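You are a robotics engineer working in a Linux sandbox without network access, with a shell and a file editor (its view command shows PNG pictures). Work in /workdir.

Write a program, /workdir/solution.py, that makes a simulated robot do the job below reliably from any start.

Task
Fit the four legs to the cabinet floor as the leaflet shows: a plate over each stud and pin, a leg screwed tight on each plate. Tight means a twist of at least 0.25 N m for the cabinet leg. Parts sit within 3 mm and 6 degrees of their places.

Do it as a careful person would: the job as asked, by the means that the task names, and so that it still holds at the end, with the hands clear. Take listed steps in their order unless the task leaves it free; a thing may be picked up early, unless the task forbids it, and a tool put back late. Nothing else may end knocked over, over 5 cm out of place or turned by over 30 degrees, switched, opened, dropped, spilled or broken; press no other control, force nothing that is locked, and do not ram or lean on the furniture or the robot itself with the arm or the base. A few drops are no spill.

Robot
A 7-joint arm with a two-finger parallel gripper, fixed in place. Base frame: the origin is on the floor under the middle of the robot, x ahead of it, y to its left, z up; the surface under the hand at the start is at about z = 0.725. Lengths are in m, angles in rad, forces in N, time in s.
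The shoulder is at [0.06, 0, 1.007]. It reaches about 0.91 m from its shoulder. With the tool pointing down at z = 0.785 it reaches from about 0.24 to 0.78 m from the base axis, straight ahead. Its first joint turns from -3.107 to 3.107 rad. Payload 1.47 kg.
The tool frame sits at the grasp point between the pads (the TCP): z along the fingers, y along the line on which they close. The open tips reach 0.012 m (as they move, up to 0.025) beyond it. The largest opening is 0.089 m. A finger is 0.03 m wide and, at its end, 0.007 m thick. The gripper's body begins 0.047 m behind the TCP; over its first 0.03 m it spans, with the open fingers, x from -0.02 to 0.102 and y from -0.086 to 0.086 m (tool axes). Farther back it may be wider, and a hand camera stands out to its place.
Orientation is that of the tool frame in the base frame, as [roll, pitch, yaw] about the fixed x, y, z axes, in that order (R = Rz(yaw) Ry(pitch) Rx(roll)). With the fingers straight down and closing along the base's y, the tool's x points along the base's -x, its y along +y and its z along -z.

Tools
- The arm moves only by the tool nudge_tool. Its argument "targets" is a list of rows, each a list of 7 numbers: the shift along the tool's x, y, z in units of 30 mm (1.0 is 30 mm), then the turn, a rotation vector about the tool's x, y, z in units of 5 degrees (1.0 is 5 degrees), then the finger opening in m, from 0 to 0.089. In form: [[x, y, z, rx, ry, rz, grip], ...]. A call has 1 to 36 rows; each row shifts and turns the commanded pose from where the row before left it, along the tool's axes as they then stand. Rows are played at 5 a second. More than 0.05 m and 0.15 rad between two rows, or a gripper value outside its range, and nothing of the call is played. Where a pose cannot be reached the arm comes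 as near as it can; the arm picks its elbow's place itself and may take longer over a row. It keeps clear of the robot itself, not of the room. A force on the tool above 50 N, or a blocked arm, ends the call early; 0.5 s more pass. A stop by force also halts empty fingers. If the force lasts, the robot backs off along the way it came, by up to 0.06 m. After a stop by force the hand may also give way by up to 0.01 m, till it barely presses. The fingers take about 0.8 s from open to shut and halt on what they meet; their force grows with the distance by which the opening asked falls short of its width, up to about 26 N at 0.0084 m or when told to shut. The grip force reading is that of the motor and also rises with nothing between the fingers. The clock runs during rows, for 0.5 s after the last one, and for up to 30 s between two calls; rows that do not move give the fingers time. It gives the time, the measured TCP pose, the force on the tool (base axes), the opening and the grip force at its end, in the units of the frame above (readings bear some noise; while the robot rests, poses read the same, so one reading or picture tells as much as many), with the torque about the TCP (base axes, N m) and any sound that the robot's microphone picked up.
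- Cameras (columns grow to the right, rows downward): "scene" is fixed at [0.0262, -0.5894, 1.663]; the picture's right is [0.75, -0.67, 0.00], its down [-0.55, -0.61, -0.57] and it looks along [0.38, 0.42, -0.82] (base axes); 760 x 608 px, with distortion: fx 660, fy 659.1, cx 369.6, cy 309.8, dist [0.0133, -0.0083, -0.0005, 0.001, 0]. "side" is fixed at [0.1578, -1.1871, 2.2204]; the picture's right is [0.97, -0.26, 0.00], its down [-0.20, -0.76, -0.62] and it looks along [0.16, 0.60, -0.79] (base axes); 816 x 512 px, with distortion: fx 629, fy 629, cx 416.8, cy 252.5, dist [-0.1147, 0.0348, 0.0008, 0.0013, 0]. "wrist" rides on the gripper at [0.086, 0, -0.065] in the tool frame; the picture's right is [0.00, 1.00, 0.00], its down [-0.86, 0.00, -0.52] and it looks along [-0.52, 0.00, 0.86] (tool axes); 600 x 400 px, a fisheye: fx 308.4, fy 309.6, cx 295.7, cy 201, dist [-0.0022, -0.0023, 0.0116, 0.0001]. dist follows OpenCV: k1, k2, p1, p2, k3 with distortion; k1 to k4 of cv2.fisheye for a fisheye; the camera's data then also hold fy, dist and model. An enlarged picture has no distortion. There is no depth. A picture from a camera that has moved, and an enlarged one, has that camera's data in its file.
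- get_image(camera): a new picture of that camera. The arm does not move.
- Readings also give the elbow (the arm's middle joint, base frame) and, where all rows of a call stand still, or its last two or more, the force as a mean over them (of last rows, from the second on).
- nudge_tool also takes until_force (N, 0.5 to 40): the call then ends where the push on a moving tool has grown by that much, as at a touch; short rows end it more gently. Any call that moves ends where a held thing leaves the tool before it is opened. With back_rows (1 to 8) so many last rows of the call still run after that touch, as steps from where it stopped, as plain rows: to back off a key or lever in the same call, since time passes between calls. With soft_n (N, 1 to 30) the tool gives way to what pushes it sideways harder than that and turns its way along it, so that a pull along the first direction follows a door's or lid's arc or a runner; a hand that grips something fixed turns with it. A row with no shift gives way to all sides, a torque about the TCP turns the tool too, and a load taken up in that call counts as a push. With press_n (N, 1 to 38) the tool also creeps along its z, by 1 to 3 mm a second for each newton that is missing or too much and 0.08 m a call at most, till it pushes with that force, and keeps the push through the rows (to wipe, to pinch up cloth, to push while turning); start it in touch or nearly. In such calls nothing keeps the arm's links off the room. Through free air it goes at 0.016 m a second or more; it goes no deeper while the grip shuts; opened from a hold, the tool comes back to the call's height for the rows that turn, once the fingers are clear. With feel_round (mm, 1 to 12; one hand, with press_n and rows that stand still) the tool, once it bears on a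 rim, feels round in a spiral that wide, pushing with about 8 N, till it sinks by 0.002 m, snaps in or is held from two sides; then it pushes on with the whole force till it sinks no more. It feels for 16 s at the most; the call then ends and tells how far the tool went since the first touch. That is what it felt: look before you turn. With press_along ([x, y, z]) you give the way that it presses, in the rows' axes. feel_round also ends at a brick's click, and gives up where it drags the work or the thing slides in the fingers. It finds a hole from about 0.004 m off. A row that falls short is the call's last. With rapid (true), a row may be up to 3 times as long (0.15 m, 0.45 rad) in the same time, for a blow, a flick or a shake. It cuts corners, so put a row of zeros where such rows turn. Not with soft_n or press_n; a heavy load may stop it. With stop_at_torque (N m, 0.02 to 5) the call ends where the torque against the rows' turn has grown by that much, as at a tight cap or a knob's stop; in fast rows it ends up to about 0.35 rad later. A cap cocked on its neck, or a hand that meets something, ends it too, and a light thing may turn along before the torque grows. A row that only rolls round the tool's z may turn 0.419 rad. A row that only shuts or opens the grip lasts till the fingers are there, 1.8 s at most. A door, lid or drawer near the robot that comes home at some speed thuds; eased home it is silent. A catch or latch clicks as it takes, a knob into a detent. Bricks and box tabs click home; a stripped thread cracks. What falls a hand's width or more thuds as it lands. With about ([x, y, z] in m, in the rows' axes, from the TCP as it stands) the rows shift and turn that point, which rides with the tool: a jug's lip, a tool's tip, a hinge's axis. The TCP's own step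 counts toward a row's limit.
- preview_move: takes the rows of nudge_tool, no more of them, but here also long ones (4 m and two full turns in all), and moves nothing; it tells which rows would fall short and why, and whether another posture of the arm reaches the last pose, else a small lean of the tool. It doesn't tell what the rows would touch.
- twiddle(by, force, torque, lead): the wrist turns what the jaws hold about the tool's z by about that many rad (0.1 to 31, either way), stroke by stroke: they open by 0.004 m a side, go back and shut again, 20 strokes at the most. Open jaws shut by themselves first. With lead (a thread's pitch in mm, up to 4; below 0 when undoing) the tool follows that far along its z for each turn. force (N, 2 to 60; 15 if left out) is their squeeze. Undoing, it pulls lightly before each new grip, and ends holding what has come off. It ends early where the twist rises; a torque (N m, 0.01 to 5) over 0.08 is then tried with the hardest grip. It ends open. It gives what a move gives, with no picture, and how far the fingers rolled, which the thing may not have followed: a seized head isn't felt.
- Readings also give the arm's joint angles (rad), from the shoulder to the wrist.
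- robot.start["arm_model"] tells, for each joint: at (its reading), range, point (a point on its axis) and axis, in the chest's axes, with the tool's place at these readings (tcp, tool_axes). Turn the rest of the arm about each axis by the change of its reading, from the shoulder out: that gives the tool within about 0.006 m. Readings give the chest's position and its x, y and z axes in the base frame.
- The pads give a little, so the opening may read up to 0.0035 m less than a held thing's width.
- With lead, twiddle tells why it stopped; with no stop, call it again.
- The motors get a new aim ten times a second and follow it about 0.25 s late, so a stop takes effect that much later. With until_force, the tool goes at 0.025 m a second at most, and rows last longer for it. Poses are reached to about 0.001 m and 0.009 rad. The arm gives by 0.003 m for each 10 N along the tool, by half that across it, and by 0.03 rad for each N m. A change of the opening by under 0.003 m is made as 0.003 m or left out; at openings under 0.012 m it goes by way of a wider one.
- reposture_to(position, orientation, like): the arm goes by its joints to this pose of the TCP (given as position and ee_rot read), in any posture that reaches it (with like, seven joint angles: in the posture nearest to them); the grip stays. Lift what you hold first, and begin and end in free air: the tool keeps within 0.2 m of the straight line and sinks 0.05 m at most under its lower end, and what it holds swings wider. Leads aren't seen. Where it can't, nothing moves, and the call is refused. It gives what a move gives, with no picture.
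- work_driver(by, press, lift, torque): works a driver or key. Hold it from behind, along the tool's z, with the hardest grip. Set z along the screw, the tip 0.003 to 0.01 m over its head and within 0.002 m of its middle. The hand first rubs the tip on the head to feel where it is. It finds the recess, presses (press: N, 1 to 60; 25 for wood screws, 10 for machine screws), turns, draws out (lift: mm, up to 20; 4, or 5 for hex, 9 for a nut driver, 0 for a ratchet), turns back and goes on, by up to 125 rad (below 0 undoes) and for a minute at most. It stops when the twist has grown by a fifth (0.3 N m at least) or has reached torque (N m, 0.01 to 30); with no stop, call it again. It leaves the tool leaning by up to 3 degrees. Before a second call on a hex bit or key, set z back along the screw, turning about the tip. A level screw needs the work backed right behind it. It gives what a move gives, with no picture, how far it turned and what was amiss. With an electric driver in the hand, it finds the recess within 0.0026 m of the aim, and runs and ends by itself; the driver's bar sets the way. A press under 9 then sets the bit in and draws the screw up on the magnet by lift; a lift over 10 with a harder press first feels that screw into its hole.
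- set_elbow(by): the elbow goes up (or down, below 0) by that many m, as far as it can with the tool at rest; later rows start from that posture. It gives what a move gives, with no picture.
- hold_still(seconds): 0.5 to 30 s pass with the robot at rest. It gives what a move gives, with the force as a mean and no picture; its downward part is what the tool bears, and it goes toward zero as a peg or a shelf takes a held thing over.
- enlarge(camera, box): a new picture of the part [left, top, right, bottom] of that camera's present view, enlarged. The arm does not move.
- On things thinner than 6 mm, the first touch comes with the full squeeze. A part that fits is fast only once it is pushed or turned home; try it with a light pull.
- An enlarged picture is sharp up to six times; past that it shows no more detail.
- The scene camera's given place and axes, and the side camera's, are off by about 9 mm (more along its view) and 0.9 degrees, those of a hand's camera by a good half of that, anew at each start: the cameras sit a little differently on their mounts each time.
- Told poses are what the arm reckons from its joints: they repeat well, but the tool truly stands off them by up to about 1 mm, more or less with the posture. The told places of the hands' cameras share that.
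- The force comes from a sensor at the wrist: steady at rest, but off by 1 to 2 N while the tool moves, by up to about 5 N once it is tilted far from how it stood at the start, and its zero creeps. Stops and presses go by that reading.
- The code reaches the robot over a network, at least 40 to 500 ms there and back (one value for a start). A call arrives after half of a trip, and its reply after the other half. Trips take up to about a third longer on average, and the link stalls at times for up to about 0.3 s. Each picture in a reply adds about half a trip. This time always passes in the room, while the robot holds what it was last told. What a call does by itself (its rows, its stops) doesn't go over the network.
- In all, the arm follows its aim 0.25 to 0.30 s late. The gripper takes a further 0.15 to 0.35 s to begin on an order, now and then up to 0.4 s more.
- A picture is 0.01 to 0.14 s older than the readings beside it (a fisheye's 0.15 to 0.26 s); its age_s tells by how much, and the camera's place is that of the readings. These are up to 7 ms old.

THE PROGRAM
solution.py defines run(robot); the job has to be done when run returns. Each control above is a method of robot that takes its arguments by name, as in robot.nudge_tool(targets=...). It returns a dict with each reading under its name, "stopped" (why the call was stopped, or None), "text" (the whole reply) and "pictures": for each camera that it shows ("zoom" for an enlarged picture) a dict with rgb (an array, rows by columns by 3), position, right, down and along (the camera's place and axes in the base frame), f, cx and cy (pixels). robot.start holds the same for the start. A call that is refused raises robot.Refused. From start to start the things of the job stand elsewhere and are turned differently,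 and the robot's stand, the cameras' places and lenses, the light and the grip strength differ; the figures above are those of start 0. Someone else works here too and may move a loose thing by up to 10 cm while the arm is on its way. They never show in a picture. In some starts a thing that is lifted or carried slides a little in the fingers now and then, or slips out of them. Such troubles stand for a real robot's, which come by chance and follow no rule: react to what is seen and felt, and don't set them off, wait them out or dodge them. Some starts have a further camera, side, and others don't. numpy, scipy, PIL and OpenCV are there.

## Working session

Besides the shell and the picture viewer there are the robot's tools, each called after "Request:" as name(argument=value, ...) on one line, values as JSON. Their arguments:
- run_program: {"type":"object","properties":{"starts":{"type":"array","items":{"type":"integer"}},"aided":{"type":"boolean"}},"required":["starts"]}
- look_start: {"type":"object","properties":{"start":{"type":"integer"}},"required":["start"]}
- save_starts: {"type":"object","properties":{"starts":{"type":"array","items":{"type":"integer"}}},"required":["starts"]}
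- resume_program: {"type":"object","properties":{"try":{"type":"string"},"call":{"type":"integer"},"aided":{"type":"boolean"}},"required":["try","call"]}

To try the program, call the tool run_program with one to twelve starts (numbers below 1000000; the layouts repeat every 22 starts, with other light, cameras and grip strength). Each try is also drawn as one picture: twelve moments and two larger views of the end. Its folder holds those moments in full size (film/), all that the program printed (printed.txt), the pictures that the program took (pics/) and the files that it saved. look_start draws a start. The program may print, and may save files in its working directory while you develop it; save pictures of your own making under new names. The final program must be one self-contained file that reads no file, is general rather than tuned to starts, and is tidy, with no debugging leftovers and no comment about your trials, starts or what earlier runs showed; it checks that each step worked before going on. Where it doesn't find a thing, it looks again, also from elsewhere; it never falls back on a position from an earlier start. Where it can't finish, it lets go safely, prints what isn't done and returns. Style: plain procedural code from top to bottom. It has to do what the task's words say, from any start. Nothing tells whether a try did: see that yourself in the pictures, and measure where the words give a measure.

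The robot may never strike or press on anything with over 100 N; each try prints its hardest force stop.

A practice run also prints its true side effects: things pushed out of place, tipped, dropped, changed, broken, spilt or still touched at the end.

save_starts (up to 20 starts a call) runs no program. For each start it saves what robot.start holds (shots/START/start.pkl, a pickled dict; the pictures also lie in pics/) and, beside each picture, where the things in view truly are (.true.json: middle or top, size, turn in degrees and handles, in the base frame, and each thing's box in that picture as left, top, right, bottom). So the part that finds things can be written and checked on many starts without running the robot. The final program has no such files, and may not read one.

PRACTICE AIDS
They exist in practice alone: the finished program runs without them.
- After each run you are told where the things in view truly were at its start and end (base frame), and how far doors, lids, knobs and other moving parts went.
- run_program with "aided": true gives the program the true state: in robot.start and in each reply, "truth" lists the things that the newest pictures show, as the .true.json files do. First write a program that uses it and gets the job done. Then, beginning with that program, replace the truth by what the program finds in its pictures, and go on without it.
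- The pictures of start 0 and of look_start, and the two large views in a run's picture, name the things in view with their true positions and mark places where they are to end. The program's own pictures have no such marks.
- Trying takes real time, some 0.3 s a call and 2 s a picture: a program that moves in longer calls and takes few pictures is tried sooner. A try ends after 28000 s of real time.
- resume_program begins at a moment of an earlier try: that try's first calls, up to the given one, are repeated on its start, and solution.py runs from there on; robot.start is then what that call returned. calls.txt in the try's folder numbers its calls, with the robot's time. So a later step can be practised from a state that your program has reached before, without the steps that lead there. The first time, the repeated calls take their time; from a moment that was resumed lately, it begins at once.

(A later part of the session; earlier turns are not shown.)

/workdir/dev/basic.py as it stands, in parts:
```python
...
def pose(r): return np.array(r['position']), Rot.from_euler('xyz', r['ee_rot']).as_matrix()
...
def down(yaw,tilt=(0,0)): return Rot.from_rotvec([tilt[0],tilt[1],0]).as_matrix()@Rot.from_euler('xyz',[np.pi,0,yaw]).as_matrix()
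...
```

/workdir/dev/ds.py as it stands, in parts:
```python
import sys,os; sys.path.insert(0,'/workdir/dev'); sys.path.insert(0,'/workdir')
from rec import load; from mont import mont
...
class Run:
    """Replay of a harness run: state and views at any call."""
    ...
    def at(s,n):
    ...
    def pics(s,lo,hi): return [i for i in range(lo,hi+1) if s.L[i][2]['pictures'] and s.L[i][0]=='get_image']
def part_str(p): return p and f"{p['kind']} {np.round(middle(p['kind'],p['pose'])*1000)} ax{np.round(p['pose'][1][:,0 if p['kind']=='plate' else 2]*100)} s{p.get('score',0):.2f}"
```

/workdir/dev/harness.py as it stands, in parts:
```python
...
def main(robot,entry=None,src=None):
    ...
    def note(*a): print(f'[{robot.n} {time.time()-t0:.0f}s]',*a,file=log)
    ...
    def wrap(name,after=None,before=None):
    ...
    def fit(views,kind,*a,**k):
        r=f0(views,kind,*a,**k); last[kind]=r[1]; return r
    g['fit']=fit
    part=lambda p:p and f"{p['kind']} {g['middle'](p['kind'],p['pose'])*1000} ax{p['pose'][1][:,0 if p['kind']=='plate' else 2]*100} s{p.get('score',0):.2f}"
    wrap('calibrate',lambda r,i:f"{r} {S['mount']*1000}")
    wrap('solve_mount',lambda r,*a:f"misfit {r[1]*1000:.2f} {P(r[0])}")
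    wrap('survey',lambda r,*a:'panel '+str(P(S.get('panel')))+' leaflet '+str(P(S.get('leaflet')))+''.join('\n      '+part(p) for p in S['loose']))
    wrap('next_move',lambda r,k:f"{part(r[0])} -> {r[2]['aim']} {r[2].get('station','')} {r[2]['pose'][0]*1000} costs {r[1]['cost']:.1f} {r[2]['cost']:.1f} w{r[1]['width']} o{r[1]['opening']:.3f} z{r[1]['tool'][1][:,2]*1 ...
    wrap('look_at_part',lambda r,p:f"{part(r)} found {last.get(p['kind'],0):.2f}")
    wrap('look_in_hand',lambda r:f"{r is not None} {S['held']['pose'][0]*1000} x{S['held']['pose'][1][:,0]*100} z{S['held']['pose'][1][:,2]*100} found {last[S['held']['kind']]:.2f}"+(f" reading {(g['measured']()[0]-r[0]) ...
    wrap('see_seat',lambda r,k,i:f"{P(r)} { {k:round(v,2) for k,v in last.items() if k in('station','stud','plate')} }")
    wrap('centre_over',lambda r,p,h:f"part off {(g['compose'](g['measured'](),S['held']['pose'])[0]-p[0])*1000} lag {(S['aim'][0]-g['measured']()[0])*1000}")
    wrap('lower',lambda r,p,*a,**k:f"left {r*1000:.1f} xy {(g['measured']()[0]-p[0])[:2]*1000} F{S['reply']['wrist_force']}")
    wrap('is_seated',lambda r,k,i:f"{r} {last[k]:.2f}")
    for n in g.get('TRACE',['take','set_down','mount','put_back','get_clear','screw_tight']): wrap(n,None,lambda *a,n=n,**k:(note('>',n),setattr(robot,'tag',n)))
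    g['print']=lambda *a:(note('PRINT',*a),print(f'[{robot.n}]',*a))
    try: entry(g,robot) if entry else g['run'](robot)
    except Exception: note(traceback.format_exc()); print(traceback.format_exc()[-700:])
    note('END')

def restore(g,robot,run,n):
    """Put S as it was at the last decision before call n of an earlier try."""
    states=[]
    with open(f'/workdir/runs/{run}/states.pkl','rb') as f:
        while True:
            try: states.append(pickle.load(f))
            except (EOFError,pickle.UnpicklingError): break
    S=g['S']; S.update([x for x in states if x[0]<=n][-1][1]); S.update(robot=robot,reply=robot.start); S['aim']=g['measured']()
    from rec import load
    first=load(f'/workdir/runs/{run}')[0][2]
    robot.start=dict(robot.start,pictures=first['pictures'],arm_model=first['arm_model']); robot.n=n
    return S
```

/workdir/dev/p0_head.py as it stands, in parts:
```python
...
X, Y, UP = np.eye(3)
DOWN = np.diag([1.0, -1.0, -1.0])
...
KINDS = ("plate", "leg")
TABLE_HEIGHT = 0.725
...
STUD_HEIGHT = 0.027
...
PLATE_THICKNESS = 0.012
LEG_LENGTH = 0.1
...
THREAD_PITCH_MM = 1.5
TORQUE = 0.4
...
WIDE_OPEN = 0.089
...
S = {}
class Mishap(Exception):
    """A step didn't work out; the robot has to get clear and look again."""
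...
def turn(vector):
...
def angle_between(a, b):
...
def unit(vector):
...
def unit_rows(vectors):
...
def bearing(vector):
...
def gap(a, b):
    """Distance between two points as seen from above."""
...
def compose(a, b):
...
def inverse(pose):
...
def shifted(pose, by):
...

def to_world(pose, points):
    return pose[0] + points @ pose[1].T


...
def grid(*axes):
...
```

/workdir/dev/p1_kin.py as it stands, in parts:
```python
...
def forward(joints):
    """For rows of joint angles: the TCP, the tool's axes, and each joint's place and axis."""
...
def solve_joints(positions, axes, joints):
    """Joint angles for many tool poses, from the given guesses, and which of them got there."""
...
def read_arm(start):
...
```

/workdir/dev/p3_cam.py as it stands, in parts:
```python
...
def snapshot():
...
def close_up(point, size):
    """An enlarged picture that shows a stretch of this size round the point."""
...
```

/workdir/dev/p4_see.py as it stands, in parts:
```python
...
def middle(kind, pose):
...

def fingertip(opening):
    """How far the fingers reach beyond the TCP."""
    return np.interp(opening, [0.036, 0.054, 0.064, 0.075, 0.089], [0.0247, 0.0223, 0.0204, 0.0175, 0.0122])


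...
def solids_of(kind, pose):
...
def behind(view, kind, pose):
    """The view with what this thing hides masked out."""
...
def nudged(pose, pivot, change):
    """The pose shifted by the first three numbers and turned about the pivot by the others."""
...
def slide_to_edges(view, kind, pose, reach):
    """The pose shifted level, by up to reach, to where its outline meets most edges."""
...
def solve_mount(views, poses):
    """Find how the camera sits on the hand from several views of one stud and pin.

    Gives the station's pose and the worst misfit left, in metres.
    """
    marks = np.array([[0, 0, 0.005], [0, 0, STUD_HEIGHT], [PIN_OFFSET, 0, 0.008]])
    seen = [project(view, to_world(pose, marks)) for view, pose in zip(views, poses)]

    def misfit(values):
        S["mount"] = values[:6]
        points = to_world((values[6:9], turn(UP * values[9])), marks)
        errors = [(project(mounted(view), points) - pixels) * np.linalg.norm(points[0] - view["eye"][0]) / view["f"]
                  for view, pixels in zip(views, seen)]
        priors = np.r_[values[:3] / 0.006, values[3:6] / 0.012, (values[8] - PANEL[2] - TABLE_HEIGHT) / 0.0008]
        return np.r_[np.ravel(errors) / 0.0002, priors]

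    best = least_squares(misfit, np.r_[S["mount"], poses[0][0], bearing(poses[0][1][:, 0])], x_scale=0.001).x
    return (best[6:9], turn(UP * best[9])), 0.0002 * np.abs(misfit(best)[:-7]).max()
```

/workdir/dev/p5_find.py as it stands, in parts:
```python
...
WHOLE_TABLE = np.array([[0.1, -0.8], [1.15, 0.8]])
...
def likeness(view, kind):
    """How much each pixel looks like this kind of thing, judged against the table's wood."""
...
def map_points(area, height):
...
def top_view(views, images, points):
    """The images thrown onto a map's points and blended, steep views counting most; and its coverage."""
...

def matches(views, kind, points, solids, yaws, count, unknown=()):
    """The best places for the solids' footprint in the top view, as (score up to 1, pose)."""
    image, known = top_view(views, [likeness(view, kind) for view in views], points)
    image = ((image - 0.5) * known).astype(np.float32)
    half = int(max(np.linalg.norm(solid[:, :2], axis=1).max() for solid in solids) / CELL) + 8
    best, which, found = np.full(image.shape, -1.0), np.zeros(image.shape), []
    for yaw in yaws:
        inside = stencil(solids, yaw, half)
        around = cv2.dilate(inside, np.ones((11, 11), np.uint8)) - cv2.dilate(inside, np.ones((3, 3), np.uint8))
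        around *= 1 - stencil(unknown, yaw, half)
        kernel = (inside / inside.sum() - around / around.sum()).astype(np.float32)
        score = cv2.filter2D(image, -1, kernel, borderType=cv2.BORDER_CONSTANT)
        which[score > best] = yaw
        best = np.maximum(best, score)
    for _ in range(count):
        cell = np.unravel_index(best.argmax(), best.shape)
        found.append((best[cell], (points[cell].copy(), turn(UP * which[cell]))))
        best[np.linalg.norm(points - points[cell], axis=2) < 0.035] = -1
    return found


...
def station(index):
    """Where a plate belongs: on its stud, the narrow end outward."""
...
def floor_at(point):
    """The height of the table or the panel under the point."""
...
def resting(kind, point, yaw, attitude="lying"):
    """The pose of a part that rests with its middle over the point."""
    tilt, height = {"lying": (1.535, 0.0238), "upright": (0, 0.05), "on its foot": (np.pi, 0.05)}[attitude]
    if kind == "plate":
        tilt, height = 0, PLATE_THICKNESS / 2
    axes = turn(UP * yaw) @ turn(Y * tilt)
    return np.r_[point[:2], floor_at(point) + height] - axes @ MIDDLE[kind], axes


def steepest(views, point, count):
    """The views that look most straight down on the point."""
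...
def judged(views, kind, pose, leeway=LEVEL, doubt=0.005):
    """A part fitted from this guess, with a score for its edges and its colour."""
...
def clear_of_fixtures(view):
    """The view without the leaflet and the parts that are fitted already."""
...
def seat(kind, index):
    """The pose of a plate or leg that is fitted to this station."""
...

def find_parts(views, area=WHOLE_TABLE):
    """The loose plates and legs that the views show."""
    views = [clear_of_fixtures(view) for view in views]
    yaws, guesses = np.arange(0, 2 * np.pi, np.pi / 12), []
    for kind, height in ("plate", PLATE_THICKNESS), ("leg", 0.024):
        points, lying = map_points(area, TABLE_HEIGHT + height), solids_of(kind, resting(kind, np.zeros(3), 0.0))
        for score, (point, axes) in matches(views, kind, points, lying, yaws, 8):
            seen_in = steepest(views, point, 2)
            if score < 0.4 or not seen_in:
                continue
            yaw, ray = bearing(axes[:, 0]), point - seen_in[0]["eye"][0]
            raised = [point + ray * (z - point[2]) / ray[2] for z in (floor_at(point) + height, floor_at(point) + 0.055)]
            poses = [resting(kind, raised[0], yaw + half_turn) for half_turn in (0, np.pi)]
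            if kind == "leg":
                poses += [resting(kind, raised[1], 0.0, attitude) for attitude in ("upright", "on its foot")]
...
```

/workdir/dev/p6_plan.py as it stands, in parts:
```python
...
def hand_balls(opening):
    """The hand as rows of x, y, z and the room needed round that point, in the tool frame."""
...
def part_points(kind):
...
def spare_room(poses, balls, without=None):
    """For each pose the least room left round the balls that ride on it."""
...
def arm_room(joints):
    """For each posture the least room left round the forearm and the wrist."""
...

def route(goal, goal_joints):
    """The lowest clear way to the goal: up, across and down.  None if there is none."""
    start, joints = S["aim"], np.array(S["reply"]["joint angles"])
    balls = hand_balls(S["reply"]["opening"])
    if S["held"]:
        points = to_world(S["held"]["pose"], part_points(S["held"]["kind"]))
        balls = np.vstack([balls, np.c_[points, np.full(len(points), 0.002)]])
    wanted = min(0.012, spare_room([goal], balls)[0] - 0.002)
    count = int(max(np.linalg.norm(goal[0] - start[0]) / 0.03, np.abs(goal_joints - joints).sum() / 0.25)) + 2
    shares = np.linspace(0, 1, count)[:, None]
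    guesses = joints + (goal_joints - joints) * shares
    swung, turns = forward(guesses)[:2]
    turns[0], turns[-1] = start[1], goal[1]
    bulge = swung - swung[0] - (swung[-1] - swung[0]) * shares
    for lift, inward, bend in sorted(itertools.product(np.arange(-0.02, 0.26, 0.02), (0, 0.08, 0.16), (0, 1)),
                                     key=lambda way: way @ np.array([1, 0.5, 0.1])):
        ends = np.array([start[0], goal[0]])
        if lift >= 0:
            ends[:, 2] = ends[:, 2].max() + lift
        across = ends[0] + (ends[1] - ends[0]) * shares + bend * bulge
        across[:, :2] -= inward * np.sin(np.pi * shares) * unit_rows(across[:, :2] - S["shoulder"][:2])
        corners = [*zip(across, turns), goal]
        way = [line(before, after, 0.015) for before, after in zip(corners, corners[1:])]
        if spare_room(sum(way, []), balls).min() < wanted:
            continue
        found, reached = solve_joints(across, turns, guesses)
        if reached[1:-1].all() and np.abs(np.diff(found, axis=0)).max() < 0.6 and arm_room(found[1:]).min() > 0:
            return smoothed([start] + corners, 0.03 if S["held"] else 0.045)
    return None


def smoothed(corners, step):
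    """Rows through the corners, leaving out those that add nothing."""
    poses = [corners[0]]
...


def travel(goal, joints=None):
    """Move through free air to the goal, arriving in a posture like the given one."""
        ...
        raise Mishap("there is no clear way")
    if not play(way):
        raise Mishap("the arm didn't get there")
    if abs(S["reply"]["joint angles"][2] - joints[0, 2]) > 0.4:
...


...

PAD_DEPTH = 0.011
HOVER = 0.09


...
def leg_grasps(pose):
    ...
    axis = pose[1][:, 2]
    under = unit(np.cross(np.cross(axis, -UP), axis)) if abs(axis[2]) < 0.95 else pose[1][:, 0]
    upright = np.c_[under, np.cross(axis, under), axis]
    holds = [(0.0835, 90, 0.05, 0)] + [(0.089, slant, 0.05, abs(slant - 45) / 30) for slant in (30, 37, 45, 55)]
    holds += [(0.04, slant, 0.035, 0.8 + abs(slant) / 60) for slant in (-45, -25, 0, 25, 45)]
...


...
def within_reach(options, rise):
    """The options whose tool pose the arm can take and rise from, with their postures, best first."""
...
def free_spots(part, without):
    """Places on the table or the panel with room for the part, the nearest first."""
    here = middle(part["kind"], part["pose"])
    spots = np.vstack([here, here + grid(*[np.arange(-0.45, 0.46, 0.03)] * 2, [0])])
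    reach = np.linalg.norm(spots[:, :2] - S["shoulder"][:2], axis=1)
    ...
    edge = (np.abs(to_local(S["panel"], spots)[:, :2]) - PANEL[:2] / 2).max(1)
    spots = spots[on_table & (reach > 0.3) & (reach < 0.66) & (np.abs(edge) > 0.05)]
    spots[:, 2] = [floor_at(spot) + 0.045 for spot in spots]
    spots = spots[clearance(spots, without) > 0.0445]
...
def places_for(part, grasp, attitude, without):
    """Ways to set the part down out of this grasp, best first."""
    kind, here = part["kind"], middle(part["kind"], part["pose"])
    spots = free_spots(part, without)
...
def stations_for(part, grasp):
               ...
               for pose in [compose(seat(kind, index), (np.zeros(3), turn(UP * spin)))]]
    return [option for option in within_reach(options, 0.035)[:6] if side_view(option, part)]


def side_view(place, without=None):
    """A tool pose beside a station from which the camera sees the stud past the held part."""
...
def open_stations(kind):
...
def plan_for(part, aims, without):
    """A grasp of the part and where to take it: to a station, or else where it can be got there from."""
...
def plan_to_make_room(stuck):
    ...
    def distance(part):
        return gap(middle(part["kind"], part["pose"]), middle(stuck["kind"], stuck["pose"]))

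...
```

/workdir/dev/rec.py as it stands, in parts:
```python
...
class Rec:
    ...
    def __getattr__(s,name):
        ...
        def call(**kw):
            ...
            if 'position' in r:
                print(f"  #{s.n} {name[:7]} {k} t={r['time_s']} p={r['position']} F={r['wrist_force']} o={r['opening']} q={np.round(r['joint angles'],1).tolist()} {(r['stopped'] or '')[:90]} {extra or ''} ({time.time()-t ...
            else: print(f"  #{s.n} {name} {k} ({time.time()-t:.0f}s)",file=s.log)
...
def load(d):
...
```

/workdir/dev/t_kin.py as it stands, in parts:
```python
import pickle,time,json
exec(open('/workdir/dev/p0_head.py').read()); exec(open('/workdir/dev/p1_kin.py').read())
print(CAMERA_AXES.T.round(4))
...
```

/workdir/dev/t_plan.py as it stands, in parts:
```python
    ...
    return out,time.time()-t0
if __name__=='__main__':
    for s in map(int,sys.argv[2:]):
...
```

```bash
cd /workdir; mkdir -p dev/old && cp dev/p[0-9]_*.py dev/old/
cat > dev/p2_move.py <<'E'


# ---------------------------------------------------------------- moving

def measured():
    reply = S["reply"]
    return np.array(reply["position"]), Rotation.from_euler("xyz", reply["ee_rot"]).as_matrix()


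def call(control, **arguments):
    """Run a control that gives readings, and notice if the held part is gone."""
    try:
        reply = S["reply"] = getattr(S["robot"], control)(**arguments)
    except S["robot"].Refused as refusal:
        raise Mishap(f"{control} was refused: {refusal}") from None
    S["aim"], held = measured(), S["held"]
    if held and ("left the tool" in (reply["stopped"] or "") or reply["opening"] < held["width"] - 0.025):
        S["held"] = None
        raise Mishap(f"a {held['kind']} slipped out of the fingers")
    return reply


def between(start, end, share):
    twist = Rotation.from_matrix(start[1].T @ end[1]).as_rotvec()
    return start[0] + (end[0] - start[0]) * share, start[1] @ turn(twist * share)


def line(start, end, step):
    """Poses from start (left out) to end, no farther apart than a row may be."""
    count = int(max(np.linalg.norm(end[0] - start[0]) / step, angle_between(start[1], end[1]) / 0.145)) + 1
    return [between(start, end, share) for share in np.arange(1, count + 1) / count]


def play(poses, **options):
    """Send the tool through the poses.  True if it came to the last one without a stop.

    Rows count from the arm's commanded pose, which isn't told.  S["aim"] estimates it from what
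    was asked and what is read, so asking for a pose again takes out half of the error left.
    """
    rows = []
    for before, after in zip([S["aim"]] + poses, poses):
        shift, axes = compose(inverse(before), after)
        twist = Rotation.from_matrix(axes).as_rotvec(degrees=True)
        rows.append(np.r_[shift / 0.03, twist / 5, S["grip"]].tolist())
    for first in range(0, len(rows), 36):
        reply = call("nudge_tool", targets=rows[first:first + 36], **options)
        asked, reached = poses[:first + 36][-1], measured()
        astray = np.linalg.norm(asked[0] - reached[0]) > 0.015 or angle_between(asked[1], reached[1]) > 0.06
        if reply["stopped"] or astray:
            return False
    S["aim"] = between(poses[-1], measured(), 0.5)
    return True


def move(pose, step=0.03):
    if not play(line(S["aim"], pose, step)):
        raise Mishap("the arm didn't get there")


def rise(height):
    move(shifted(S["aim"], UP * height))


def feel_to(pose, force, step):
    """Go slowly toward the pose, stopping at a touch.  Gives the tool's height above the pose."""
    play(line(S["aim"], pose, step), until_force=force)
    return measured()[0][2] - pose[0][2]


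def set_grip(opening):
    S["grip"] = float(min(opening, WIDE_OPEN))
    play([S["aim"]] * 2)
    return S["reply"]["opening"]
E
python - <<'E'
import re
def sub(f,a,b):
    s=open(f).read(); assert s.count(a)==1,(f,a,s.count(a)); open(f,'w').write(s.replace(a,b))
f='/workdir/dev/p4_see.py'
sub(f,"(values[8] - PANEL[2] - TABLE_HEIGHT) / 0.0008]","(values[8] - PANEL[2] - TABLE_HEIGHT) / 0.0001]")
sub(f,"np.ravel(errors) / 0.0002, priors","np.ravel(errors) / 0.0006, priors")
sub(f,"0.0002 * np.abs(misfit(best)[:-7]).max()","0.0006 * np.abs(misfit(best)[:-7]).max()")
f='/workdir/dev/p5_find.py'
sub(f,'''def matches(views, kind, points, solids, yaws, count, unknown=()):''','''def peaks(scores, points, count):
    """The cells of the highest scores that lie well apart."""
    scores, cells = scores.copy(), []
    for _ in range(count):
        cells.append(np.unravel_index(scores.argmax(), scores.shape))
        scores[np.linalg.norm(points - points[cells[-1]], axis=2) < 0.035] = -1
    return cells


def matches(views, kind, points, solids, yaws, count, unknown=()):''')
sub(f,"best, which, found = np.full(image.shape, -1.0), np.zeros(image.shape), []","best, which = np.full(image.shape, -1.0), np.zeros(image.shape)")
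sub(f,'''    for _ in range(count):
        cell = np.unravel_index(best.argmax(), best.shape)
        found.append((best[cell], (points[cell].copy(), turn(UP * which[cell]))))
        best[np.linalg.norm(points - points[cell], axis=2) < 0.035] = -1
    return found
''','''    return [(best[cell], (points[cell], turn(UP * which[cell]))) for cell in peaks(best, points, count)]
''')
sub(f,'''    tilt, height = {"lying": (1.535, 0.0238), "upright": (0, 0.05), "on its foot": (np.pi, 0.05)}[attitude]
''','''    tilt, height = (1.535, 0.0238) if attitude == "lying" else (0, LEG_LENGTH / 2)
''')
s=open(f).read(); s=s[:s.index('def find_parts')]
s+='''def lying_guesses(views, kind, area):
    """Poses in which a lying part would match the top view."""
    height = PLATE_THICKNESS if kind == "plate" else 0.024
    points, solids = map_points(area, TABLE_HEIGHT + height), solids_of(kind, resting(kind, np.zeros(3), 0.0))
    for score, (point, axes) in matches(views, kind, points, solids, np.arange(0, 2 * np.pi, np.pi / 12), 8):
        for view in steepest(views, point, 1) if score > 0.35 else []:
            ray = point - view["eye"][0]
            raised = point + ray * (floor_at(point) - TABLE_HEIGHT) / ray[2]
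            yield from (resting(kind, raised, bearing(axes[:, 0]) + half_turn) for half_turn in (0, np.pi))


def standing_guesses(views, area):
    """Poses of upright legs at the places where something dark fills a leg's height, and on the studs."""
    images = [likeness(view, "leg") for view in views]
    maps = [map_points(area, TABLE_HEIGHT + height) for height in (0.04, 0.065, 0.095)]
    filled = cv2.GaussianBlur(np.min([top_view(views, images, points)[0] for points in maps], 0), (0, 0), 4)
    spots = [maps[0][cell] for cell in peaks(filled, maps[0], 8) if filled[cell] > 0.3]
    return [resting("leg", spot, 0.0, "upright") for spot in spots] + [
        shifted(seat("leg", index), UP * THREAD_LENGTH / 2) for kind, index in S["fitted"] if kind == "plate"]


def find_parts(views, area=WHOLE_TABLE):
    """The loose plates and legs that the views show."""
    views = [clear_of_fixtures(view) for view in views]
    guesses = [(kind, pose) for kind in KINDS for pose in lying_guesses(views, kind, area)]
    guesses += [("leg", pose) for pose in standing_guesses(views, area)]
    found = [judged(steepest(views, middle(kind, pose), 2), kind, pose, doubt=0.008) for kind, pose in guesses]
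    parts = []
    for part in sorted(found, key=lambda part: -part["score"]):
        if part["score"] > 0.3 and all(gap(centre(part), centre(other)) > 0.035 for other in parts):
            parts.append(part)
    return parts
'''
open(f,'w').write(s)
sub('/workdir/dev/p4_see.py','''def fingertip(opening):''','''def centre(part):
    return middle(part["kind"], part["pose"])


def fingertip(opening):''')
E
cat > /tmp/s1.py <<'E'
import sys; sys.path.insert(0,'/workdir/dev')
from ds import *
import re
def surveys(R):
    """groups of consecutive survey pictures"""
    out=[]; 
    for m in re.finditer(r'^\[(\d+) \d+s\] survey',R.notes,re.M):
        n=int(m.group(1)); prev=[int(x) for x in re.findall(r'^\[(\d+) \d+s\] (?:> get_clear|PRINT|> set_down|lower)',R.notes[:m.start()],re.M)]
        if prev: out.append((prev[-1]+1,n))
    return out
if __name__=='__main__':
  for s in sys.argv[1:]:
    R=Run(s)
    for lo,hi in surveys(R):
        P=R.pics(lo,hi); R.at(hi+1)
        V=[R.view(i) for i in P[:4]]
        t=time.time(); parts=find_parts(V)
        print(s,lo,hi,len(P),'fitted',len(S['fitted']),f'{time.time()-t:.0f}s',' | '.join(part_str(p) for p in parts).replace('  ',' ').replace('.0 ',' ').replace('. ',' '))
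E
export OMP_NUM_THREADS=1 OPENBLAS_NUM_THREADS=1; python /tmp/s1.py 008_start1 008_start7 008_start8 2>&1 | cut -c1-400
```

```text
008_start1 86 96 4 fitted 2 4s plate [ 397 -338 731.] ax[-31 95 -0.] s0.84 | leg [395 341 749.] ax[54 84 4.] s0.76 | leg [ 396 -496 749.] ax[ 50 -86  4.] s0.71 | leg [ 768 -410 749.] ax[ 55 -84  4.] s0.67 | leg [702 406 749.] ax[-66 -75  4.] s0.67 | plate [ 633 -405 731.] ax[ 79 -62  0.] s0.66
008_start1 158 186 12 fitted 4 4s leg [ 768 -409 749.] ax[ 55 -84  4.] s0.74 | leg [702 406 749.] ax[-66 -75  4.] s0.72 | leg [423 328 775.] ax[ -0  0 100.] s0.68 | leg [ 396 -496 749.] ax[ 51 -86  4.] s0.64
008_start1 188 217 12 fitted 4 3s leg [ 769 -411 749.] ax[ 55 -84  4.] s0.75 | leg [702 406 749.] ax[-66 -75  4.] s0.72 | leg [423 328 775.] ax[ 0  0 100.] s0.67 | leg [ 396 -497 749.] ax[ 51 -86  4.] s0.67
008_start1 265 296 12 fitted 4 3s leg [ 397 -495 749.] ax[ 50 -86  4.] s0.71 | leg [422 329 775.] ax[ -0 -0 100.] s0.66 | leg [ 551 -154 793.] ax[ -0  0 100.] s0.64 | leg [702 406 749.] ax[-66 -75  4.] s0.56
008_start1 314 326 4 fitted 4 3s leg [422 329 775.] ax[ -0  0 100.] s0.65 | leg [ 397 -496 749.] ax[ 51 -86  4.] s0.65 | leg [ 547 -154 793.] ax[ -0  0 100.] s0.61 | leg [701 406 749.] ax[-65 -76  4.] s0.46
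008_start1 329 340 4 fitted 4 4s leg [422 329 775.] ax[ -0  0 100.] s0.67 | leg [ 397 -496 749.] ax[ 51 -86  4.] s0.64 | leg [702 406 749.] ax[-66 -75  4.] s0.64 | leg [ 547 -154 793.] ax[ -0  0 100.] s0.58
008_start1 343 352 4 fitted 4 4s leg [423 329 775.] ax[ -0  0 100.] s0.68 | leg [ 397 -497 749.] ax[ 51 -86  4.] s0.63 | leg [ 547 -155 793.] ax[ -0  0 100.] s0.61 | leg [702 406 749.] ax[-66 -75  4.] s0.57
008_start1 355 365 4 fitted 4 3s leg [423 329 775.] ax[ 0 -0 100.] s0.69 | leg [ 397 -496 749.] ax[ 51 -86  4.] s0.68 | leg [702 406 749.] ax[-66 -75  4.] s0.68 | leg [ 547 -154 793.] ax[ -0  0 100.] s0.60
008_start1 368 398 12 fitted 4 4s leg [702 406 749.] ax[-66 -75  4.] s0.73 | leg [ 397 -496 749.] ax[ 51 -86  4.] s0.69 | leg [423 328 775.] ax[ 0  0 100.] s0.66 | leg [ 547 -154 793.] ax[ -0  0 100.] s0.61
008_start1 416 447 12 fitted 4 4s leg [701 406 749.] ax[-66 -75  4.] s0.68 | leg [422 329 775.] ax[ 0  0 100.] s0.67 | leg [ 396 -497 749.] ax[ 51 -86  4.] s0.65 | leg [ 544 -157 793.] ax[ -0  0 100.] s0.57
008_start7 87 95 3 fitted 3 4s leg [ 438 -437 749.] ax[ 70 -71  4.] s0.68 | leg [314 374 749.] ax[69 72 4.] s0.68 | plate [452 460 731.] ax[-12 -99 -0.] s0.63 | leg [558 432 749.] ax[78 63 4.] s0.55 | leg [ 530 -316 749.] ax[-95 -32  4.] s0.55
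008_start7 180 192 4 fitted 5 5s leg [323 360 775.] ax[ 0 -0 100.] s0.74 | leg [ 439 -436 749.] ax[ 69 -72  4.] s0.68 | leg [558 433 749.] ax[78 63 4.] s0.57
008_start7 211 242 12 fitted 5 4s leg [487 156 793.] ax[ 0  0 100.] s0.72 | leg [ 439 -437 749.] ax[ 70 -72  4.] s0.64 | leg [558 433 749.] ax[78 62 4.] s0.53
008_start7 295 306 4 fitted 5 4s leg [519 93 793.] ax[ 0  0 100.] s0.72 | leg [ 438 -437 749.] ax[ 69 -72  4.] s0.71 | leg [456 141 767.] ax[81 59 4.] s0.64
008_start7 325 338 4 fitted 5 4s leg [456 142 767.] ax[81 59 4.] s0.66 | leg [ 439 -437 749.] ax[ 70 -72  4.] s0.62 | leg [573 109 793.] ax[ -0  0 100.] s0.61
008_start7 394 404 4 fitted 6 4s leg [573 108 793.] ax[ -0  0 100.] s0.64 | leg [ 439 -437 749.] ax[ 69 -72  4.] s0.64
008_start7 407 434 10 fitted 6 4s leg [ 440 -436 749.] ax[ 69 -72  4.] s0.68 | leg [572 107 793.] ax[ 0  0 100.] s0.66
008_start7 490 517 11 fitted 7 4s leg [572 110 793.] ax[ 0  0 100.] s0.64
008_start7 518 547 12 fitted 7 3s leg [572 111 793.] ax[ -0  0 100.] s0.64
008_start7 548 578 12 fitted 7 3s leg [572 110 793.] ax[ 0  0 100.] s0.62
008_start7 579 609 12 fitted 7 4s leg [573 110 793.] ax[ 0  0 100.] s0.69
008_start7 610 639 12 fitted 7 3s leg [572 110 793.] ax[ 0  0 100.] s0.62
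008_start7 640 670 12 fitted 7 3s leg [572 110 793.] ax[ 0  0 100.] s0.64
008_start7 671 678 2 fitted 7 2s leg [572 109 793.] ax[ 0  0 100.] s0.65
008_start7 699 711 4 fitted 7 3s leg [572 112 793.] ax[ -0  0 100.] s0.61
008_start7 715 741 11 fitted 7 3s leg [571 113 793.] ax[ 0  0 100.] s0.52
008_start8 66 85 8 fitted 1 4s plate [322 -95 731.] ax[-99 14 -0.] s0.64 | leg [ 526 -227 749.] ax[ 87 -49  4.] s0.62 | plate [ 708 -200 731.] ax[97 25 -0.] s0.55 | leg [ 713 -318 749.] ax[-63 77  4.] s0.46 | leg [571 532 749.] ax[ 26 -96  4.] s0.46 | leg [466 585 749.] ax[13 99 4.] s0.46 | plate [352 551 731.] ax[-99 10 -0.] s0.45
008_start8 147 174 11 fitted 3 4s leg [ 713 -318 749.] ax[-63 78  4.] s0.61 | leg [ 526 -225 749.] ax[ 87 -49  4.] s0.52 | leg [468 585 749.] ax[13 99 4.] s0.50 | leg [574 532 749.] ax[ 26 -97  4.] s0.43 | plate [354 551 731.] ax[-100  10  -0.] s0.42
008_start8 228 258 12 fitted 4 4s leg [518 -11 793.] ax[ -0 -0 100.] s0.72 | leg [ 713 -317 749.] ax[-63 78  4.] s0.57 | leg [467 585 749.] ax[13 99 4.] s0.51 | leg [572 531 749.] ax[ 26 -96  4.] s0.45
008_start8 290 319 11 fitted 4 4s leg [518 -13 793.] ax[ -0  0 100.] s0.73 | leg [538 292 793.] ax[ -0  0 100.] s0.54 | leg [ 715 -320 749.] ax[-63 77  4.] s0.53 | leg [465 585 749.] ax[12 99 4.] s0.39
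008_start8 351 379 10 fitted 4 4s leg [518 -13 793.] ax[ -0 -0 100.] s0.66 | leg [538 292 793.] ax[ -0  0 100.] s0.58 | leg [605 -0 793.] ax[ -0  0 100.] s0.46 | leg [465 586 749.] ax[12 99 4.] s0.42
008_start8 381 391 4 fitted 4 4s leg [518 -12 793.] ax[ -0 -0 100.] s0.76 | leg [604 -1 793.] ax[ -0  0 100.] s0.58 | leg [536 290 793.] ax[ -0 -0 100.] s0.51 | leg [467 585 749.] ax[13 99 4.] s0.50
008_start8 411 442 12 fitted 4 4s leg [538 291 793.] ax[ -0  0 100.] s0.64 | leg [565 -62 793.] ax[ -0  0 100.] s0.58 | leg [517 -13 793.] ax[ -0 -0 100.] s0.54 | leg [467 585 749.] ax[13 99 4.] s0.47
008_start8 495 525 12 fitted 4 4s leg [565 -62 793.] ax[ -0  0 100.] s0.66 | leg [517 -12 793.] ax[ -0 -0 100.] s0.61 | leg [575 215 793.] ax[ -0  0 100.] s0.56 | leg [543 282 793.] ax[ -0 -0 100.] s0.55
008_start8 526 555 12 fitted 4 4s leg [517 -13 793.] ax[ -0 -0 100.] s0.66 | leg [566 -63 793.] ax[ -0  0 100.] s0.61 | leg [574 215 793.] ax[ -0  0 100.] s0.51 | leg [542 282 793.] ax[ -0  0 100.] s0.48
008_start8 556 585 12 fitted 4 4s leg [566 -63 793.] ax[ -0 -0 100.] s0.57 | leg [518 -13 793.] ax[ -0 -0 100.] s0.53 | leg [574 217 793.] ax[ -0 -0 100.] s0.48 | leg [544 280 793.] ax[ -0 -0 100.] s0.42
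008_start8 586 615 12 fitted 4 4s leg [517 -12 793.] ax[ -0 -0 100.] s0.68 | leg [565 -62 793.] ax[ -0  0 100.] s0.66 | leg [574 216 793.] ax[ -0  0 100.] s0.48 | leg [541 282 793.] ax[ -0 -0 100.] s0.45
```

```bash
cd /workdir; python - <<'E'
def sub(f,a,b):
    s=open(f).read(); assert s.count(a)==1,(f,a,s.count(a)); open(f,'w').write(s.replace(a,b))
f='/workdir/dev/p6_plan.py'
s=open(f).read()
a=s.index('def route('); b=s.index('def smoothed(')
s=s[:a]+'''def route(goal, goal_joints):
    """The lowest clear way to the goal: up, across and down.  None if there is none."""
    start, joints = S["aim"], np.array(S["reply"]["joint angles"])
    balls = hand_balls(max(S["reply"]["opening"], S["grip"]))
    if S["held"]:
        points = to_world(S["held"]["pose"], part_points(S["held"]["kind"]))
        balls = np.vstack([balls, np.c_[points, np.full(len(points), 0.002)]])
    at_start, wanted = np.minimum(0.012, spare_room([start, goal], balls) - 0.002)
    count = int(max(np.linalg.norm(goal[0] - start[0]) / 0.03, np.abs(goal_joints - joints).sum() / 0.25)) + 2
    shares = np.linspace(0, 1, count)[:, None]
    guesses = joints + (goal_joints - joints) * shares
    swung, turns = forward(guesses)[:2]
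    turns[0], turns[-1] = start[1], goal[1]
    bulge = swung - swung[0] - (swung[-1] - swung[0]) * shares
    ends = np.array([start[0], goal[0]])
    ways = itertools.product(np.arange(ends[:, 2].min(), TABLE_HEIGHT + 0.45, 0.02), (1.0, 0.6, 0.5, 0.42), (0, 1))
    for height, reach, bend in sorted(ways, key=lambda way: way[0] + 0.5 * max(0, 0.7 - way[1]) + 0.1 * way[2]):
        first, last = np.maximum(ends, (-np.inf, -np.inf, height))
        across = first + (last - first) * shares + bend * bulge
        outward = across[:, :2] - S["shoulder"][:2]
        across[:, :2] -= unit_rows(outward) * np.maximum(0, np.linalg.norm(outward, axis=1, keepdims=True) - reach)
        corners = [start, *zip(across, turns), goal]
        away, *way = [line(before, after, 0.015) for before, after in zip(corners, corners[1:])]
        if spare_room(sum(way, []), balls).min() < wanted or spare_room(away, balls).min() < at_start - 0.004:
            continue
        found, reached = solve_joints(across, turns, guesses)
        reached[0] |= np.allclose(across[0], start[0])
        if reached.all() and np.abs(np.diff(found, axis=0)).max() < 0.6 and arm_room(found[1:]).min() > 0:
            return smoothed(corners, 0.03 if S["held"] else 0.045)
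    return None


'''+s[b:]
open(f,'w').write(s)
sub(f,'''    if not play(way):
''','''    if way and not play(way):
''')
sub(f,'''    here = middle(part["kind"], part["pose"])
    spots = np.vstack([here, here''','''    here = centre(part)
    spots = np.vstack([here, here''')
sub(f,'''    spots = spots[on_table & (reach > 0.3) & (reach < 0.66) & (np.abs(edge) > 0.05)]
''','''    off_studs = np.min([np.hypot(*(spots - station(index)[0]).T[:2]) for index in range(4)], 0) > 0.1
    spots = spots[on_table & off_studs & (reach > 0.3) & (reach < 0.66) & (np.abs(edge) > 0.05)]
''')
sub(f,'''kind, here = part["kind"], middle(part["kind"], part["pose"])''','''kind, here = part["kind"], centre(part)''')
sub(f,'''    return [option for option in within_reach(options, 0.035)[:6] if side_view(option, part)]
''','''    balls = hand_balls(grasp["width"] + 0.02)
    options = [option for option in options if spare_room([option["tool"]], balls, part)[0] > -0.001]
    return [option for option in within_reach(options, 0.035)[:6] if side_view(option, part)]
''')
sub(f,'''        return gap(middle(part["kind"], part["pose"]), middle(stuck["kind"], stuck["pose"]))''','''        return gap(centre(part), centre(stuck))''')

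f='/workdir/dev/p7_task.py'
s=open(f).read()
head=s[:s.index('# ---------------------------------------------------------------- taking and setting down')]
head=head.replace('''            parts = find_parts(seen)
            S["loose"] = [part for kind in KINDS for part in
                          [part for part in parts if part["kind"] == kind][:len(open_stations(kind))]]
''','''            note_parts(find_parts(seen))
''').replace('''def note_table_top():''','''def note_parts(parts):
    """Keep the best seen parts, as many as are left to fit.  A leg on a stud only needs tightening."""
    S["loose"] = []
    for part in parts:
        kind = part["kind"]
        studs = [index for index in open_stations("leg") if gap(station(index)[0], centre(part)) < 0.015]
        if studs and is_upright(part) and ("plate", studs[0]) in S["fitted"] and part["score"] > 0.45:
            note_started(studs[0])
        elif missing(kind) > 0:
            S["loose"].append(part)


def note_started(index):
    S["fitted"].append(("leg", index))
    S["slack"].append(index)


def is_upright(part):
    return part["kind"] == "leg" and part["pose"][1][2, 2] > 0.7


def note_table_top():''').replace('''[middle(part["kind"], part["pose"]) for part in S["loose"] if''','''[centre(part) for part in S["loose"] if''')
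tail='''# ---------------------------------------------------------------- taking and setting down

def let_go(opening):
    S["held"] = None
    set_grip(opening)


def look_at_part(part):
    """The part as it lies now, seen from where the hand hovers; None if it has been moved."""
    view = clear_of_fixtures(snapshot())
    seen = judged([view], part["kind"], part["pose"], doubt=0.006)
    return seen if gap(centre(seen), centre(part)) < 0.012 and seen["score"] > 0.45 else None


def reach_round(tool):
    """Lower the open fingers to the pose."""
    move(shifted(tool, UP * 0.06))
    if feel_to(shifted(tool, UP * 0.012), 7, 0.005) > 0.006 or abs(feel_to(tool, 7, 0.003)) > 0.0035:
        raise Mishap("the fingers met something")


def take(part, grasp):
    """Hover over the part, look once more, grip it and lift it."""
    S["grip"] = grasp["opening"]
    travel(shifted(grasp["tool"], UP * HOVER), grasp["joints"])
    seen = look_at_part(part)
    if seen is None:
        raise Mishap(f"a {part['kind']} isn't where it was")
    pose = compose(compose(seen["pose"], inverse(part["pose"])), grasp["pose"])
    if is_upright(part):
        pose = seen["pose"][0], grasp["pose"][1]
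    reach_round(compose(pose, grasp["hold"]))
    if not -0.004 < set_grip(0) - grasp["width"] < 0.007:
        let_go(grasp["opening"])
        raise Mishap(f"the fingers missed the {part['kind']}")
    S["loose"] = [other for other in S["loose"] if other is not part]
    S["held"] = dict(kind=part["kind"], pose=compose(inverse(measured()), pose), width=grasp["width"])
    rise(0.06)


def look_in_hand():
    """Measure how the held part sits between the fingers.  False if it can't be made out."""
    kind, last = S["held"]["kind"], S["held"]["pose"]
    view = close_up(to_world(measured(), middle(kind, last)), 0.13)
    local = dict(view, eye=compose(inverse(view["tool"]), view["eye"]))
    leeway = np.array([0.01, 0.001, 0.01, 0.05, 0.3, 0.1])
    pose, found = fit([local], kind, last, leeway, 0.002)
    if found < 0.6:
        slides = grid((-0.008, 0, 0.008), [0], (-0.006, 0, 0.006), [0], (-0.3, -0.15, 0, 0.15, 0.3), [0])
        fits = [fit([local], kind, nudged(last, PAD_DEPTH * UP, slide), leeway, 0.004) for slide in slides]
        pose, found = max(fits, key=lambda result: result[1])
    if found > 0.45:
        S["held"]["pose"] = pose
    return found > 0.45


def tool_for(pose):
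    """The tool pose that brings the held part to this pose; a leg may be rolled as it comes."""
    held = S["held"]["pose"]
    if S["held"]["kind"] == "leg":
        pose = pose[0], aligned(S["aim"][1] @ held[1], pose[1][:, 2])
    return compose(pose, inverse(held))


def set_down(place):
    """Carry the held part to a free place and leave it there."""
    kind, width = S["held"]["kind"], S["held"]["width"]
    travel(shifted(place["tool"], UP * 0.06), place["joints"])
    look_in_hand()
    tool = tool_for(place["pose"])
    move(shifted(tool, UP * 0.06))
    if (feel_to(shifted(tool, UP * 0.008), 6, 0.005) > 0.006
            or feel_to(shifted(tool, -UP * 0.008), 3, 0.001) > 0.016):
        raise Mishap(f"the {kind} met something above the table")
    let_go(width + 0.02)
    S["loose"].append(dict(kind=kind, pose=place["pose"], score=1.0))
    rise(HOVER)


# ---------------------------------------------------------------- mounting

def see_seat(kind, index):
    """Where exactly the held part belongs at this station."""
    guess = station(index)
    view = close_up(middle("station", guess), 0.12)
    view = behind(view, kind, compose(view["tool"], S["held"]["pose"]))
    if kind == "plate":
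        pose = see_station(view, guess, 0.014)
    else:
        plate = judged([view], "plate", slide_to_edges(view, "plate", guess, 0.014), doubt=0.002)
        pose, found = fit([view], "stud", plate["pose"], LEVEL * (0.1, 0.1, 0, 0, 0, 0), 0.0008)
        pose = pose if plate["score"] > 0.4 and found > 0.4 else None
    if pose is None:
        if kind == "leg" and S["failures"] > 1:
            S["fitted"].remove(("plate", index))
        raise Mishap(f"the place for the {kind} doesn't look as it should")
    S["panel"] = shifted(S["panel"], pose[0] - guess[0])
    return shifted(pose, UP * PLATE_THICKNESS * (kind == "leg"))


def sits_well():
    """Whether the held part can be mounted as it sits between the fingers."""
    place, axes = S["held"]["pose"]
    if S["held"]["kind"] == "plate":
        return axes[2, 2] < -0.95 and 0.016 < place[2] < 0.038
    foot = place + LEG_LENGTH * axes[:, 2]
    return axes[2, 2] < -0.97 and abs(foot[0]) < 0.015 and foot[2] < 0.015


def centre_over(pose, height):
    """Bring the held part to this height over the pose, till the readings show it centred."""
    tool = tool_for(pose)
    for drop in np.linspace(0.003, 0, 7):
        move(shifted(tool, UP * (height + drop)), 0.01)
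        if gap(compose(measured(), S["held"]["pose"])[0], pose[0]) < 0.0005:
            return


def is_caught():
    """Pull lightly at the held leg: its thread holds it once it has caught."""
    return feel_to(shifted(S["aim"], UP * 0.008), 3, 0.0007) < -0.004


def slip_on(place):
    """Put the held part over the stud and lower it as far as it goes."""
    kind, index = S["held"]["kind"], place["station"]
    stud = STUD_HEIGHT - PLATE_THICKNESS * (kind == "leg")
    beside = side_view(place)
    if beside is None:
        raise Mishap("there is no room to look at the stud")
    travel(beside, place["joints"])
    for miss in (0, 0), (0, 0), (1, 0), (-1, 0), (0, 1), (0, -1):
        pose = shifted(see_seat(kind, index), 0.001 * np.r_[miss, 0])
        move(shifted(tool_for(pose), UP * (stud + 0.018)))
        if not (look_in_hand() and sits_well()):
            raise Mishap(f"the {kind} sits badly in the fingers")
        move(shifted(tool_for(pose), UP * (stud + 0.012)))
        centre_over(pose, stud + 0.003)
        tool = tool_for(pose)
        left = feel_to(shifted(tool, -UP * 0.004), 7, 0.001) - 0.004
        if is_caught() if kind == "leg" else left < 0.0045:
            return
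        move(shifted(tool, UP * (stud + 0.018)), 0.005)
        look_in_hand()
        move(beside)
    raise Mishap(f"the {kind} didn't go over the stud")


def see_fitted(kind, index):
    """The pose of the part on this station's stud; None if none is seen there."""
    guess = seat(kind, index)
    view = close_up(middle(kind, guess), 0.16)
    if kind == "leg":
        seen = judged([view], kind, shifted(guess, UP * 0.002), ANY_WAY * (1, 1, 1, 0, 0, 0), 0.004)
        return seen["pose"] if seen["score"] > 0.35 and gap(seen["pose"][0], guess[0]) < 0.012 else None
    seen = judged([view], kind, guess, ANY_WAY, 0.002)
    stud, found = fit([view], "stud", seen["pose"], LEVEL * (0.1, 0.1, 0, 0, 0, 0), 0.001)
    return seen["pose"] if seen["score"] > 0.4 and found > 0.4 and gap(stud[0], seen["pose"][0]) < 0.0015 else None


def check_seated(kind, index):
    """Lift the hand off the part and look whether it sits right down in its place."""
    rise(0.05)
    move(shifted(S["aim"], -0.035 * S["aim"][1][:, 0] * (kind == "leg")))
    pose, wanted = see_fitted(kind, index), seat(kind, index)
    if pose is None or abs(pose[0][2] - wanted[0][2]) > 0.003 or angle_between(pose[1], wanted[1]) > 0.07:
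        raise Mishap(f"the {kind} doesn't sit right")
    S["failures"] = 0
    print(f"A {kind} is fitted at corner {index + 1}.")


def screw_tight(index):
    """Turn the leg between the open fingers down its thread till it turns no more at the torque."""
    for _ in range(6):
        reply = call("twiddle", by=31, force=25, torque=TORQUE, lead=THREAD_PITCH_MM)
        S["grip"] = min(reply["opening"], WIDE_OPEN)
        if "rose to the torque" in (reply["stopped"] or "") and fingers_rolled(reply) < 0.5:
            check_seated("leg", index)
            S["slack"].remove(index)
            return
    raise Mishap("the leg doesn't get tight")


def fingers_rolled(reply):
    return float(reply["text"].split("fingers rolled:")[1].split()[0])


def mount(place):
    """Fit the held part to its station and check that it sits."""
    held, index = S["held"], place["station"]
    slip_on(place)
    let_go(held["width"] + 0.02)
    if held["kind"] == "plate":
        check_seated("plate", index)
        S["fitted"].append(("plate", index))
        return
    note_started(index)
    bore = compose(measured(), held["pose"])[0]
    for _ in range(2):
        move((bore + UP * FOOT_GRIP, aligned(S["aim"][1], -UP)), 0.005)
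    screw_tight(index)


def return_to_leg(index):
    """Bring the open fingers back round a leg that stands on its stud, and tighten it."""
    foot = seat("leg", index)[0] + UP * FOOT_GRIP
    options = within_reach([dict(tool=(foot, turn(UP * spin) @ DOWN), cost=0) for spin in np.arange(8) * np.pi / 4], HOVER)
    if not options:
        raise Mishap("the leg is out of reach")
    S["grip"], (foot, axes) = 0.074, options[0]["tool"]
    travel((foot + UP * 0.055 - 0.035 * axes[:, 0], axes), options[0]["joints"])
    pose = see_fitted("leg", index)
    if pose is None:
        S["slack"].remove(index)
        S["fitted"].remove(("leg", index))
        raise Mishap("the leg isn't on its stud")
    reach_round((pose[0] + UP * FOOT_GRIP, axes))
    screw_tight(index)


# ---------------------------------------------------------------- the job

def next_move(kind):
    """The part to handle now, with its grasp and its destination."""
    def urgency(part):
        return not is_upright(part), min(gap(centre(part), station(index)[0]) for index in range(4))

    aims = ("station", "lying") if kind == "plate" else ("station", "upright", "lying")
    parts = sorted((part for part in S["loose"] if part["kind"] == kind), key=urgency)
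    first = S["failures"] // 3 % max(1, len(parts))
    for part in parts[first:] + parts[:first]:
        plan = plan_for(part, aims, part)
        if plan:
            return part, *plan
    for plan in filter(None, map(plan_to_make_room, parts)):
        return plan
    raise Mishap(f"no {kind} can be seen and taken")


def put_back():
    """Leave the held part on a free place."""
    kind, pose, width = (S["held"][key] for key in ("kind", "pose", "width"))
    part = dict(kind=kind, pose=compose(measured(), pose))
    if kind == "leg" and not is_upright(part):
        pose = pose[0], with_x_toward(pose[1][:, 2], UP)
    grasp = dict(hold=inverse(pose), width=width)
    for place in places_for(part, grasp, "upright" if is_upright(part) else "lying", None)[:60:15]:
        try:
            return set_down(place)
        except Mishap:
            if not S["held"]:
                return
            rise(0.06)
    feel_to(shifted(S["aim"], -UP * 0.2), 4, 0.003)
    let_go(width + 0.02)


def get_clear():
    """Free the hand and lift it off the work."""
    for _ in range(3):
        try:
            if S["held"]:
                rise(0.03)
                put_back()
            if S["grip"] == 0:
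                set_grip(S["reply"]["opening"] + 0.016)
            rise(np.clip(TABLE_HEIGHT + 0.22 - S["aim"][0][2], 0.0, 0.15))
            set_grip(WIDE_OPEN)
            return
        except Mishap:
            continue


def next_step():
    """Move or fit one part: plates before legs, and legs that were left slack last."""
    kind = next((kind for kind in KINDS if open_stations(kind)), None)
    if kind is None:
        return return_to_leg(S["slack"][S["failures"] % len(S["slack"])])
    part, grasp, place = next_move(kind)
    take(part, grasp)
    return mount(place) if place["aim"] == "station" else set_down(place)


def left_to_do():
    return ([f"corner {index + 1} has no {kind}" for kind in KINDS for index in open_stations(kind)]
            + [f"the leg at corner {index + 1} isn't known to be tight" for index in S["slack"]])


def work():
    """Go on till all is fitted; after a mishap get clear and look round first."""
    upset = False
    for _ in range(80):
        if not left_to_do() or S["failures"] > 12:
            return
        try:
            if upset:
                get_clear()
                survey()
            next_step()
            upset = False
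        except Mishap as mishap:
            print(f"Trouble: {mishap}.")
            S["failures"] += 1
            upset = True


def run(robot):
    S.clear()
    S.update(robot=robot, reply=robot.start, grip=WIDE_OPEN, mount=np.zeros(6), held=None,
             loose=[], fitted=[], slack=[], failures=0)
    S["aim"] = measured()
    read_arm(robot.start)
    try:
        if get_to_know_the_table():
            work()
    finally:
        get_clear()
        print("Not done: " + "; ".join(left_to_do()) + "." if left_to_do() else "All four legs are fitted and tight.")
'''
open(f,'w').write(head+tail)
f='/workdir/dev/p0_head.py'
sub(f,'''def to_world(pose, points):''','''def aligned(axes, direction):
    """The axes, turned the shortest way till their z points in the direction."""
    return Rotation.align_vectors(direction, axes[:, 2])[0].as_matrix() @ axes


def with_x_toward(z, direction):
    """Axes with the given z, and x as near to the direction as it can be."""
    y = unit(np.cross(z, direction))
    return np.c_[np.cross(y, z), y, z]


def to_world(pose, points):''')
f='/workdir/dev/p6_plan.py'
sub(f,'''    under = unit(np.cross(np.cross(axis, -UP), axis)) if abs(axis[2]) < 0.95 else pose[1][:, 0]
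    upright = np.c_[under, np.cross(axis, under), axis]
    holds = [(0.0835, 90, 0.05, 0)] +''','''    upright = with_x_toward(axis, -UP) if abs(axis[2]) < 0.95 else pose[1]
    holds = [(FOOT_GRIP - PAD_DEPTH, 90, 0.05, 0)] +''')
sub(f,'''PAD_DEPTH = 0.011
''','''PAD_DEPTH = 0.011
FOOT_GRIP = 0.0945
''')
f='/workdir/dev/harness.py'
s=open(f).read()
s=s.replace('''f"{r is not None} {S['held']''','''f"{r} {S['held']''').replace('''+(f" reading {(g['measured']()[0]-r[0])*1000}" if r else ''))''',')')
s=s.replace("wrap('lower',","wrap('feel_to',").replace('''wrap('is_seated',lambda r,k,i:f"{r} {last[k]:.2f}")''','''wrap('see_fitted',lambda r,k,i:f"{None if r is None else (r[0]-g['seat'](k,i)[0])*1000} ang {0 if r is None else g['angle_between'](r[1],g['seat'](k,i)[1]):.3f} {last[k]:.2f}")''')
s=s.replace("'screw_tight'])","'screw_tight','return_to_leg'])")
s=s.replace("g['print']=lambda *a:(note('PRINT',*a),print(f'[{robot.n}]',*a))","g['print']=lambda *a:(note('PRINT',*a),'is fitted at' in a[0] or print(f'[{robot.n}]',*a))")
s=s.replace("S=g['S']; S.update([x","S=g['S']; S['slack']=[]; S.update([x")
open(f,'w').write(s)
E
python - <<'E'
import sys; sys.path.insert(0,'/workdir/dev')
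from rec import load
import pickle
with open('/workdir/runs/008_start0/log.pkl','rb') as f:
    while True:
        n,kw,r,t=pickle.load(f)
        if n=='twiddle': print({k:v for k,v in r.items() if k not in('pictures',)}); break
E
```

```text
{'stopped': None, 'text': 'time_s: 496.1\nposition: [0.4079, 0.2003, 0.8516]\nee_rot: [-3.138, -0.005, -2.098]\nwrist_force: [-0.2, 0.3, -0.1]\nmean force: [-0.29, 0.33, -0.15]\nwrist_torque: [-0.04, -0.02, 0.0]\nopening: 0.0728\ngrip_force: 0.0\njoint angles: [0.204, -0.045, 0.319, 2.454, 0.012, 0.735, 2.613]\nelbow: [0.0921, 0.0241, 1.302]\nchest position: [0.0001, -0.0002, 1.007]\nchest axes: [[1.0, 0.0, 0.0], [0.0, 1.0, 0.0], [0.0, 0.0, 1.0]]\nfingers rolled: 19.373\nstrokes: 7', 'time_s': 496.1, 'position': [0.4079, 0.2003, 0.8516], 'ee_rot': [-3.138, -0.005, -2.098], 'wrist_force': [-0.2, 0.3, -0.1], 'mean force': [-0.29, 0.33, -0.15], 'wrist_torque': [-0.04, -0.02, 0.0], 'opening': 0.0728, 'grip_force': 0.0, 'joint angles': [0.204, -0.045, 0.319, 2.454, 0.012, 0.735, 2.613], 'elbow': [0.0921, 0.0241, 1.302], 'chest position': [0.0001, -0.0002, 1.007], 'chest axes': [[1.0, 0.0, 0.0], [0.0, 1.0, 0.0], [0.0, 0.0, 1.0]], 'fingers rolled': 19.373, 'strokes': 7}
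```

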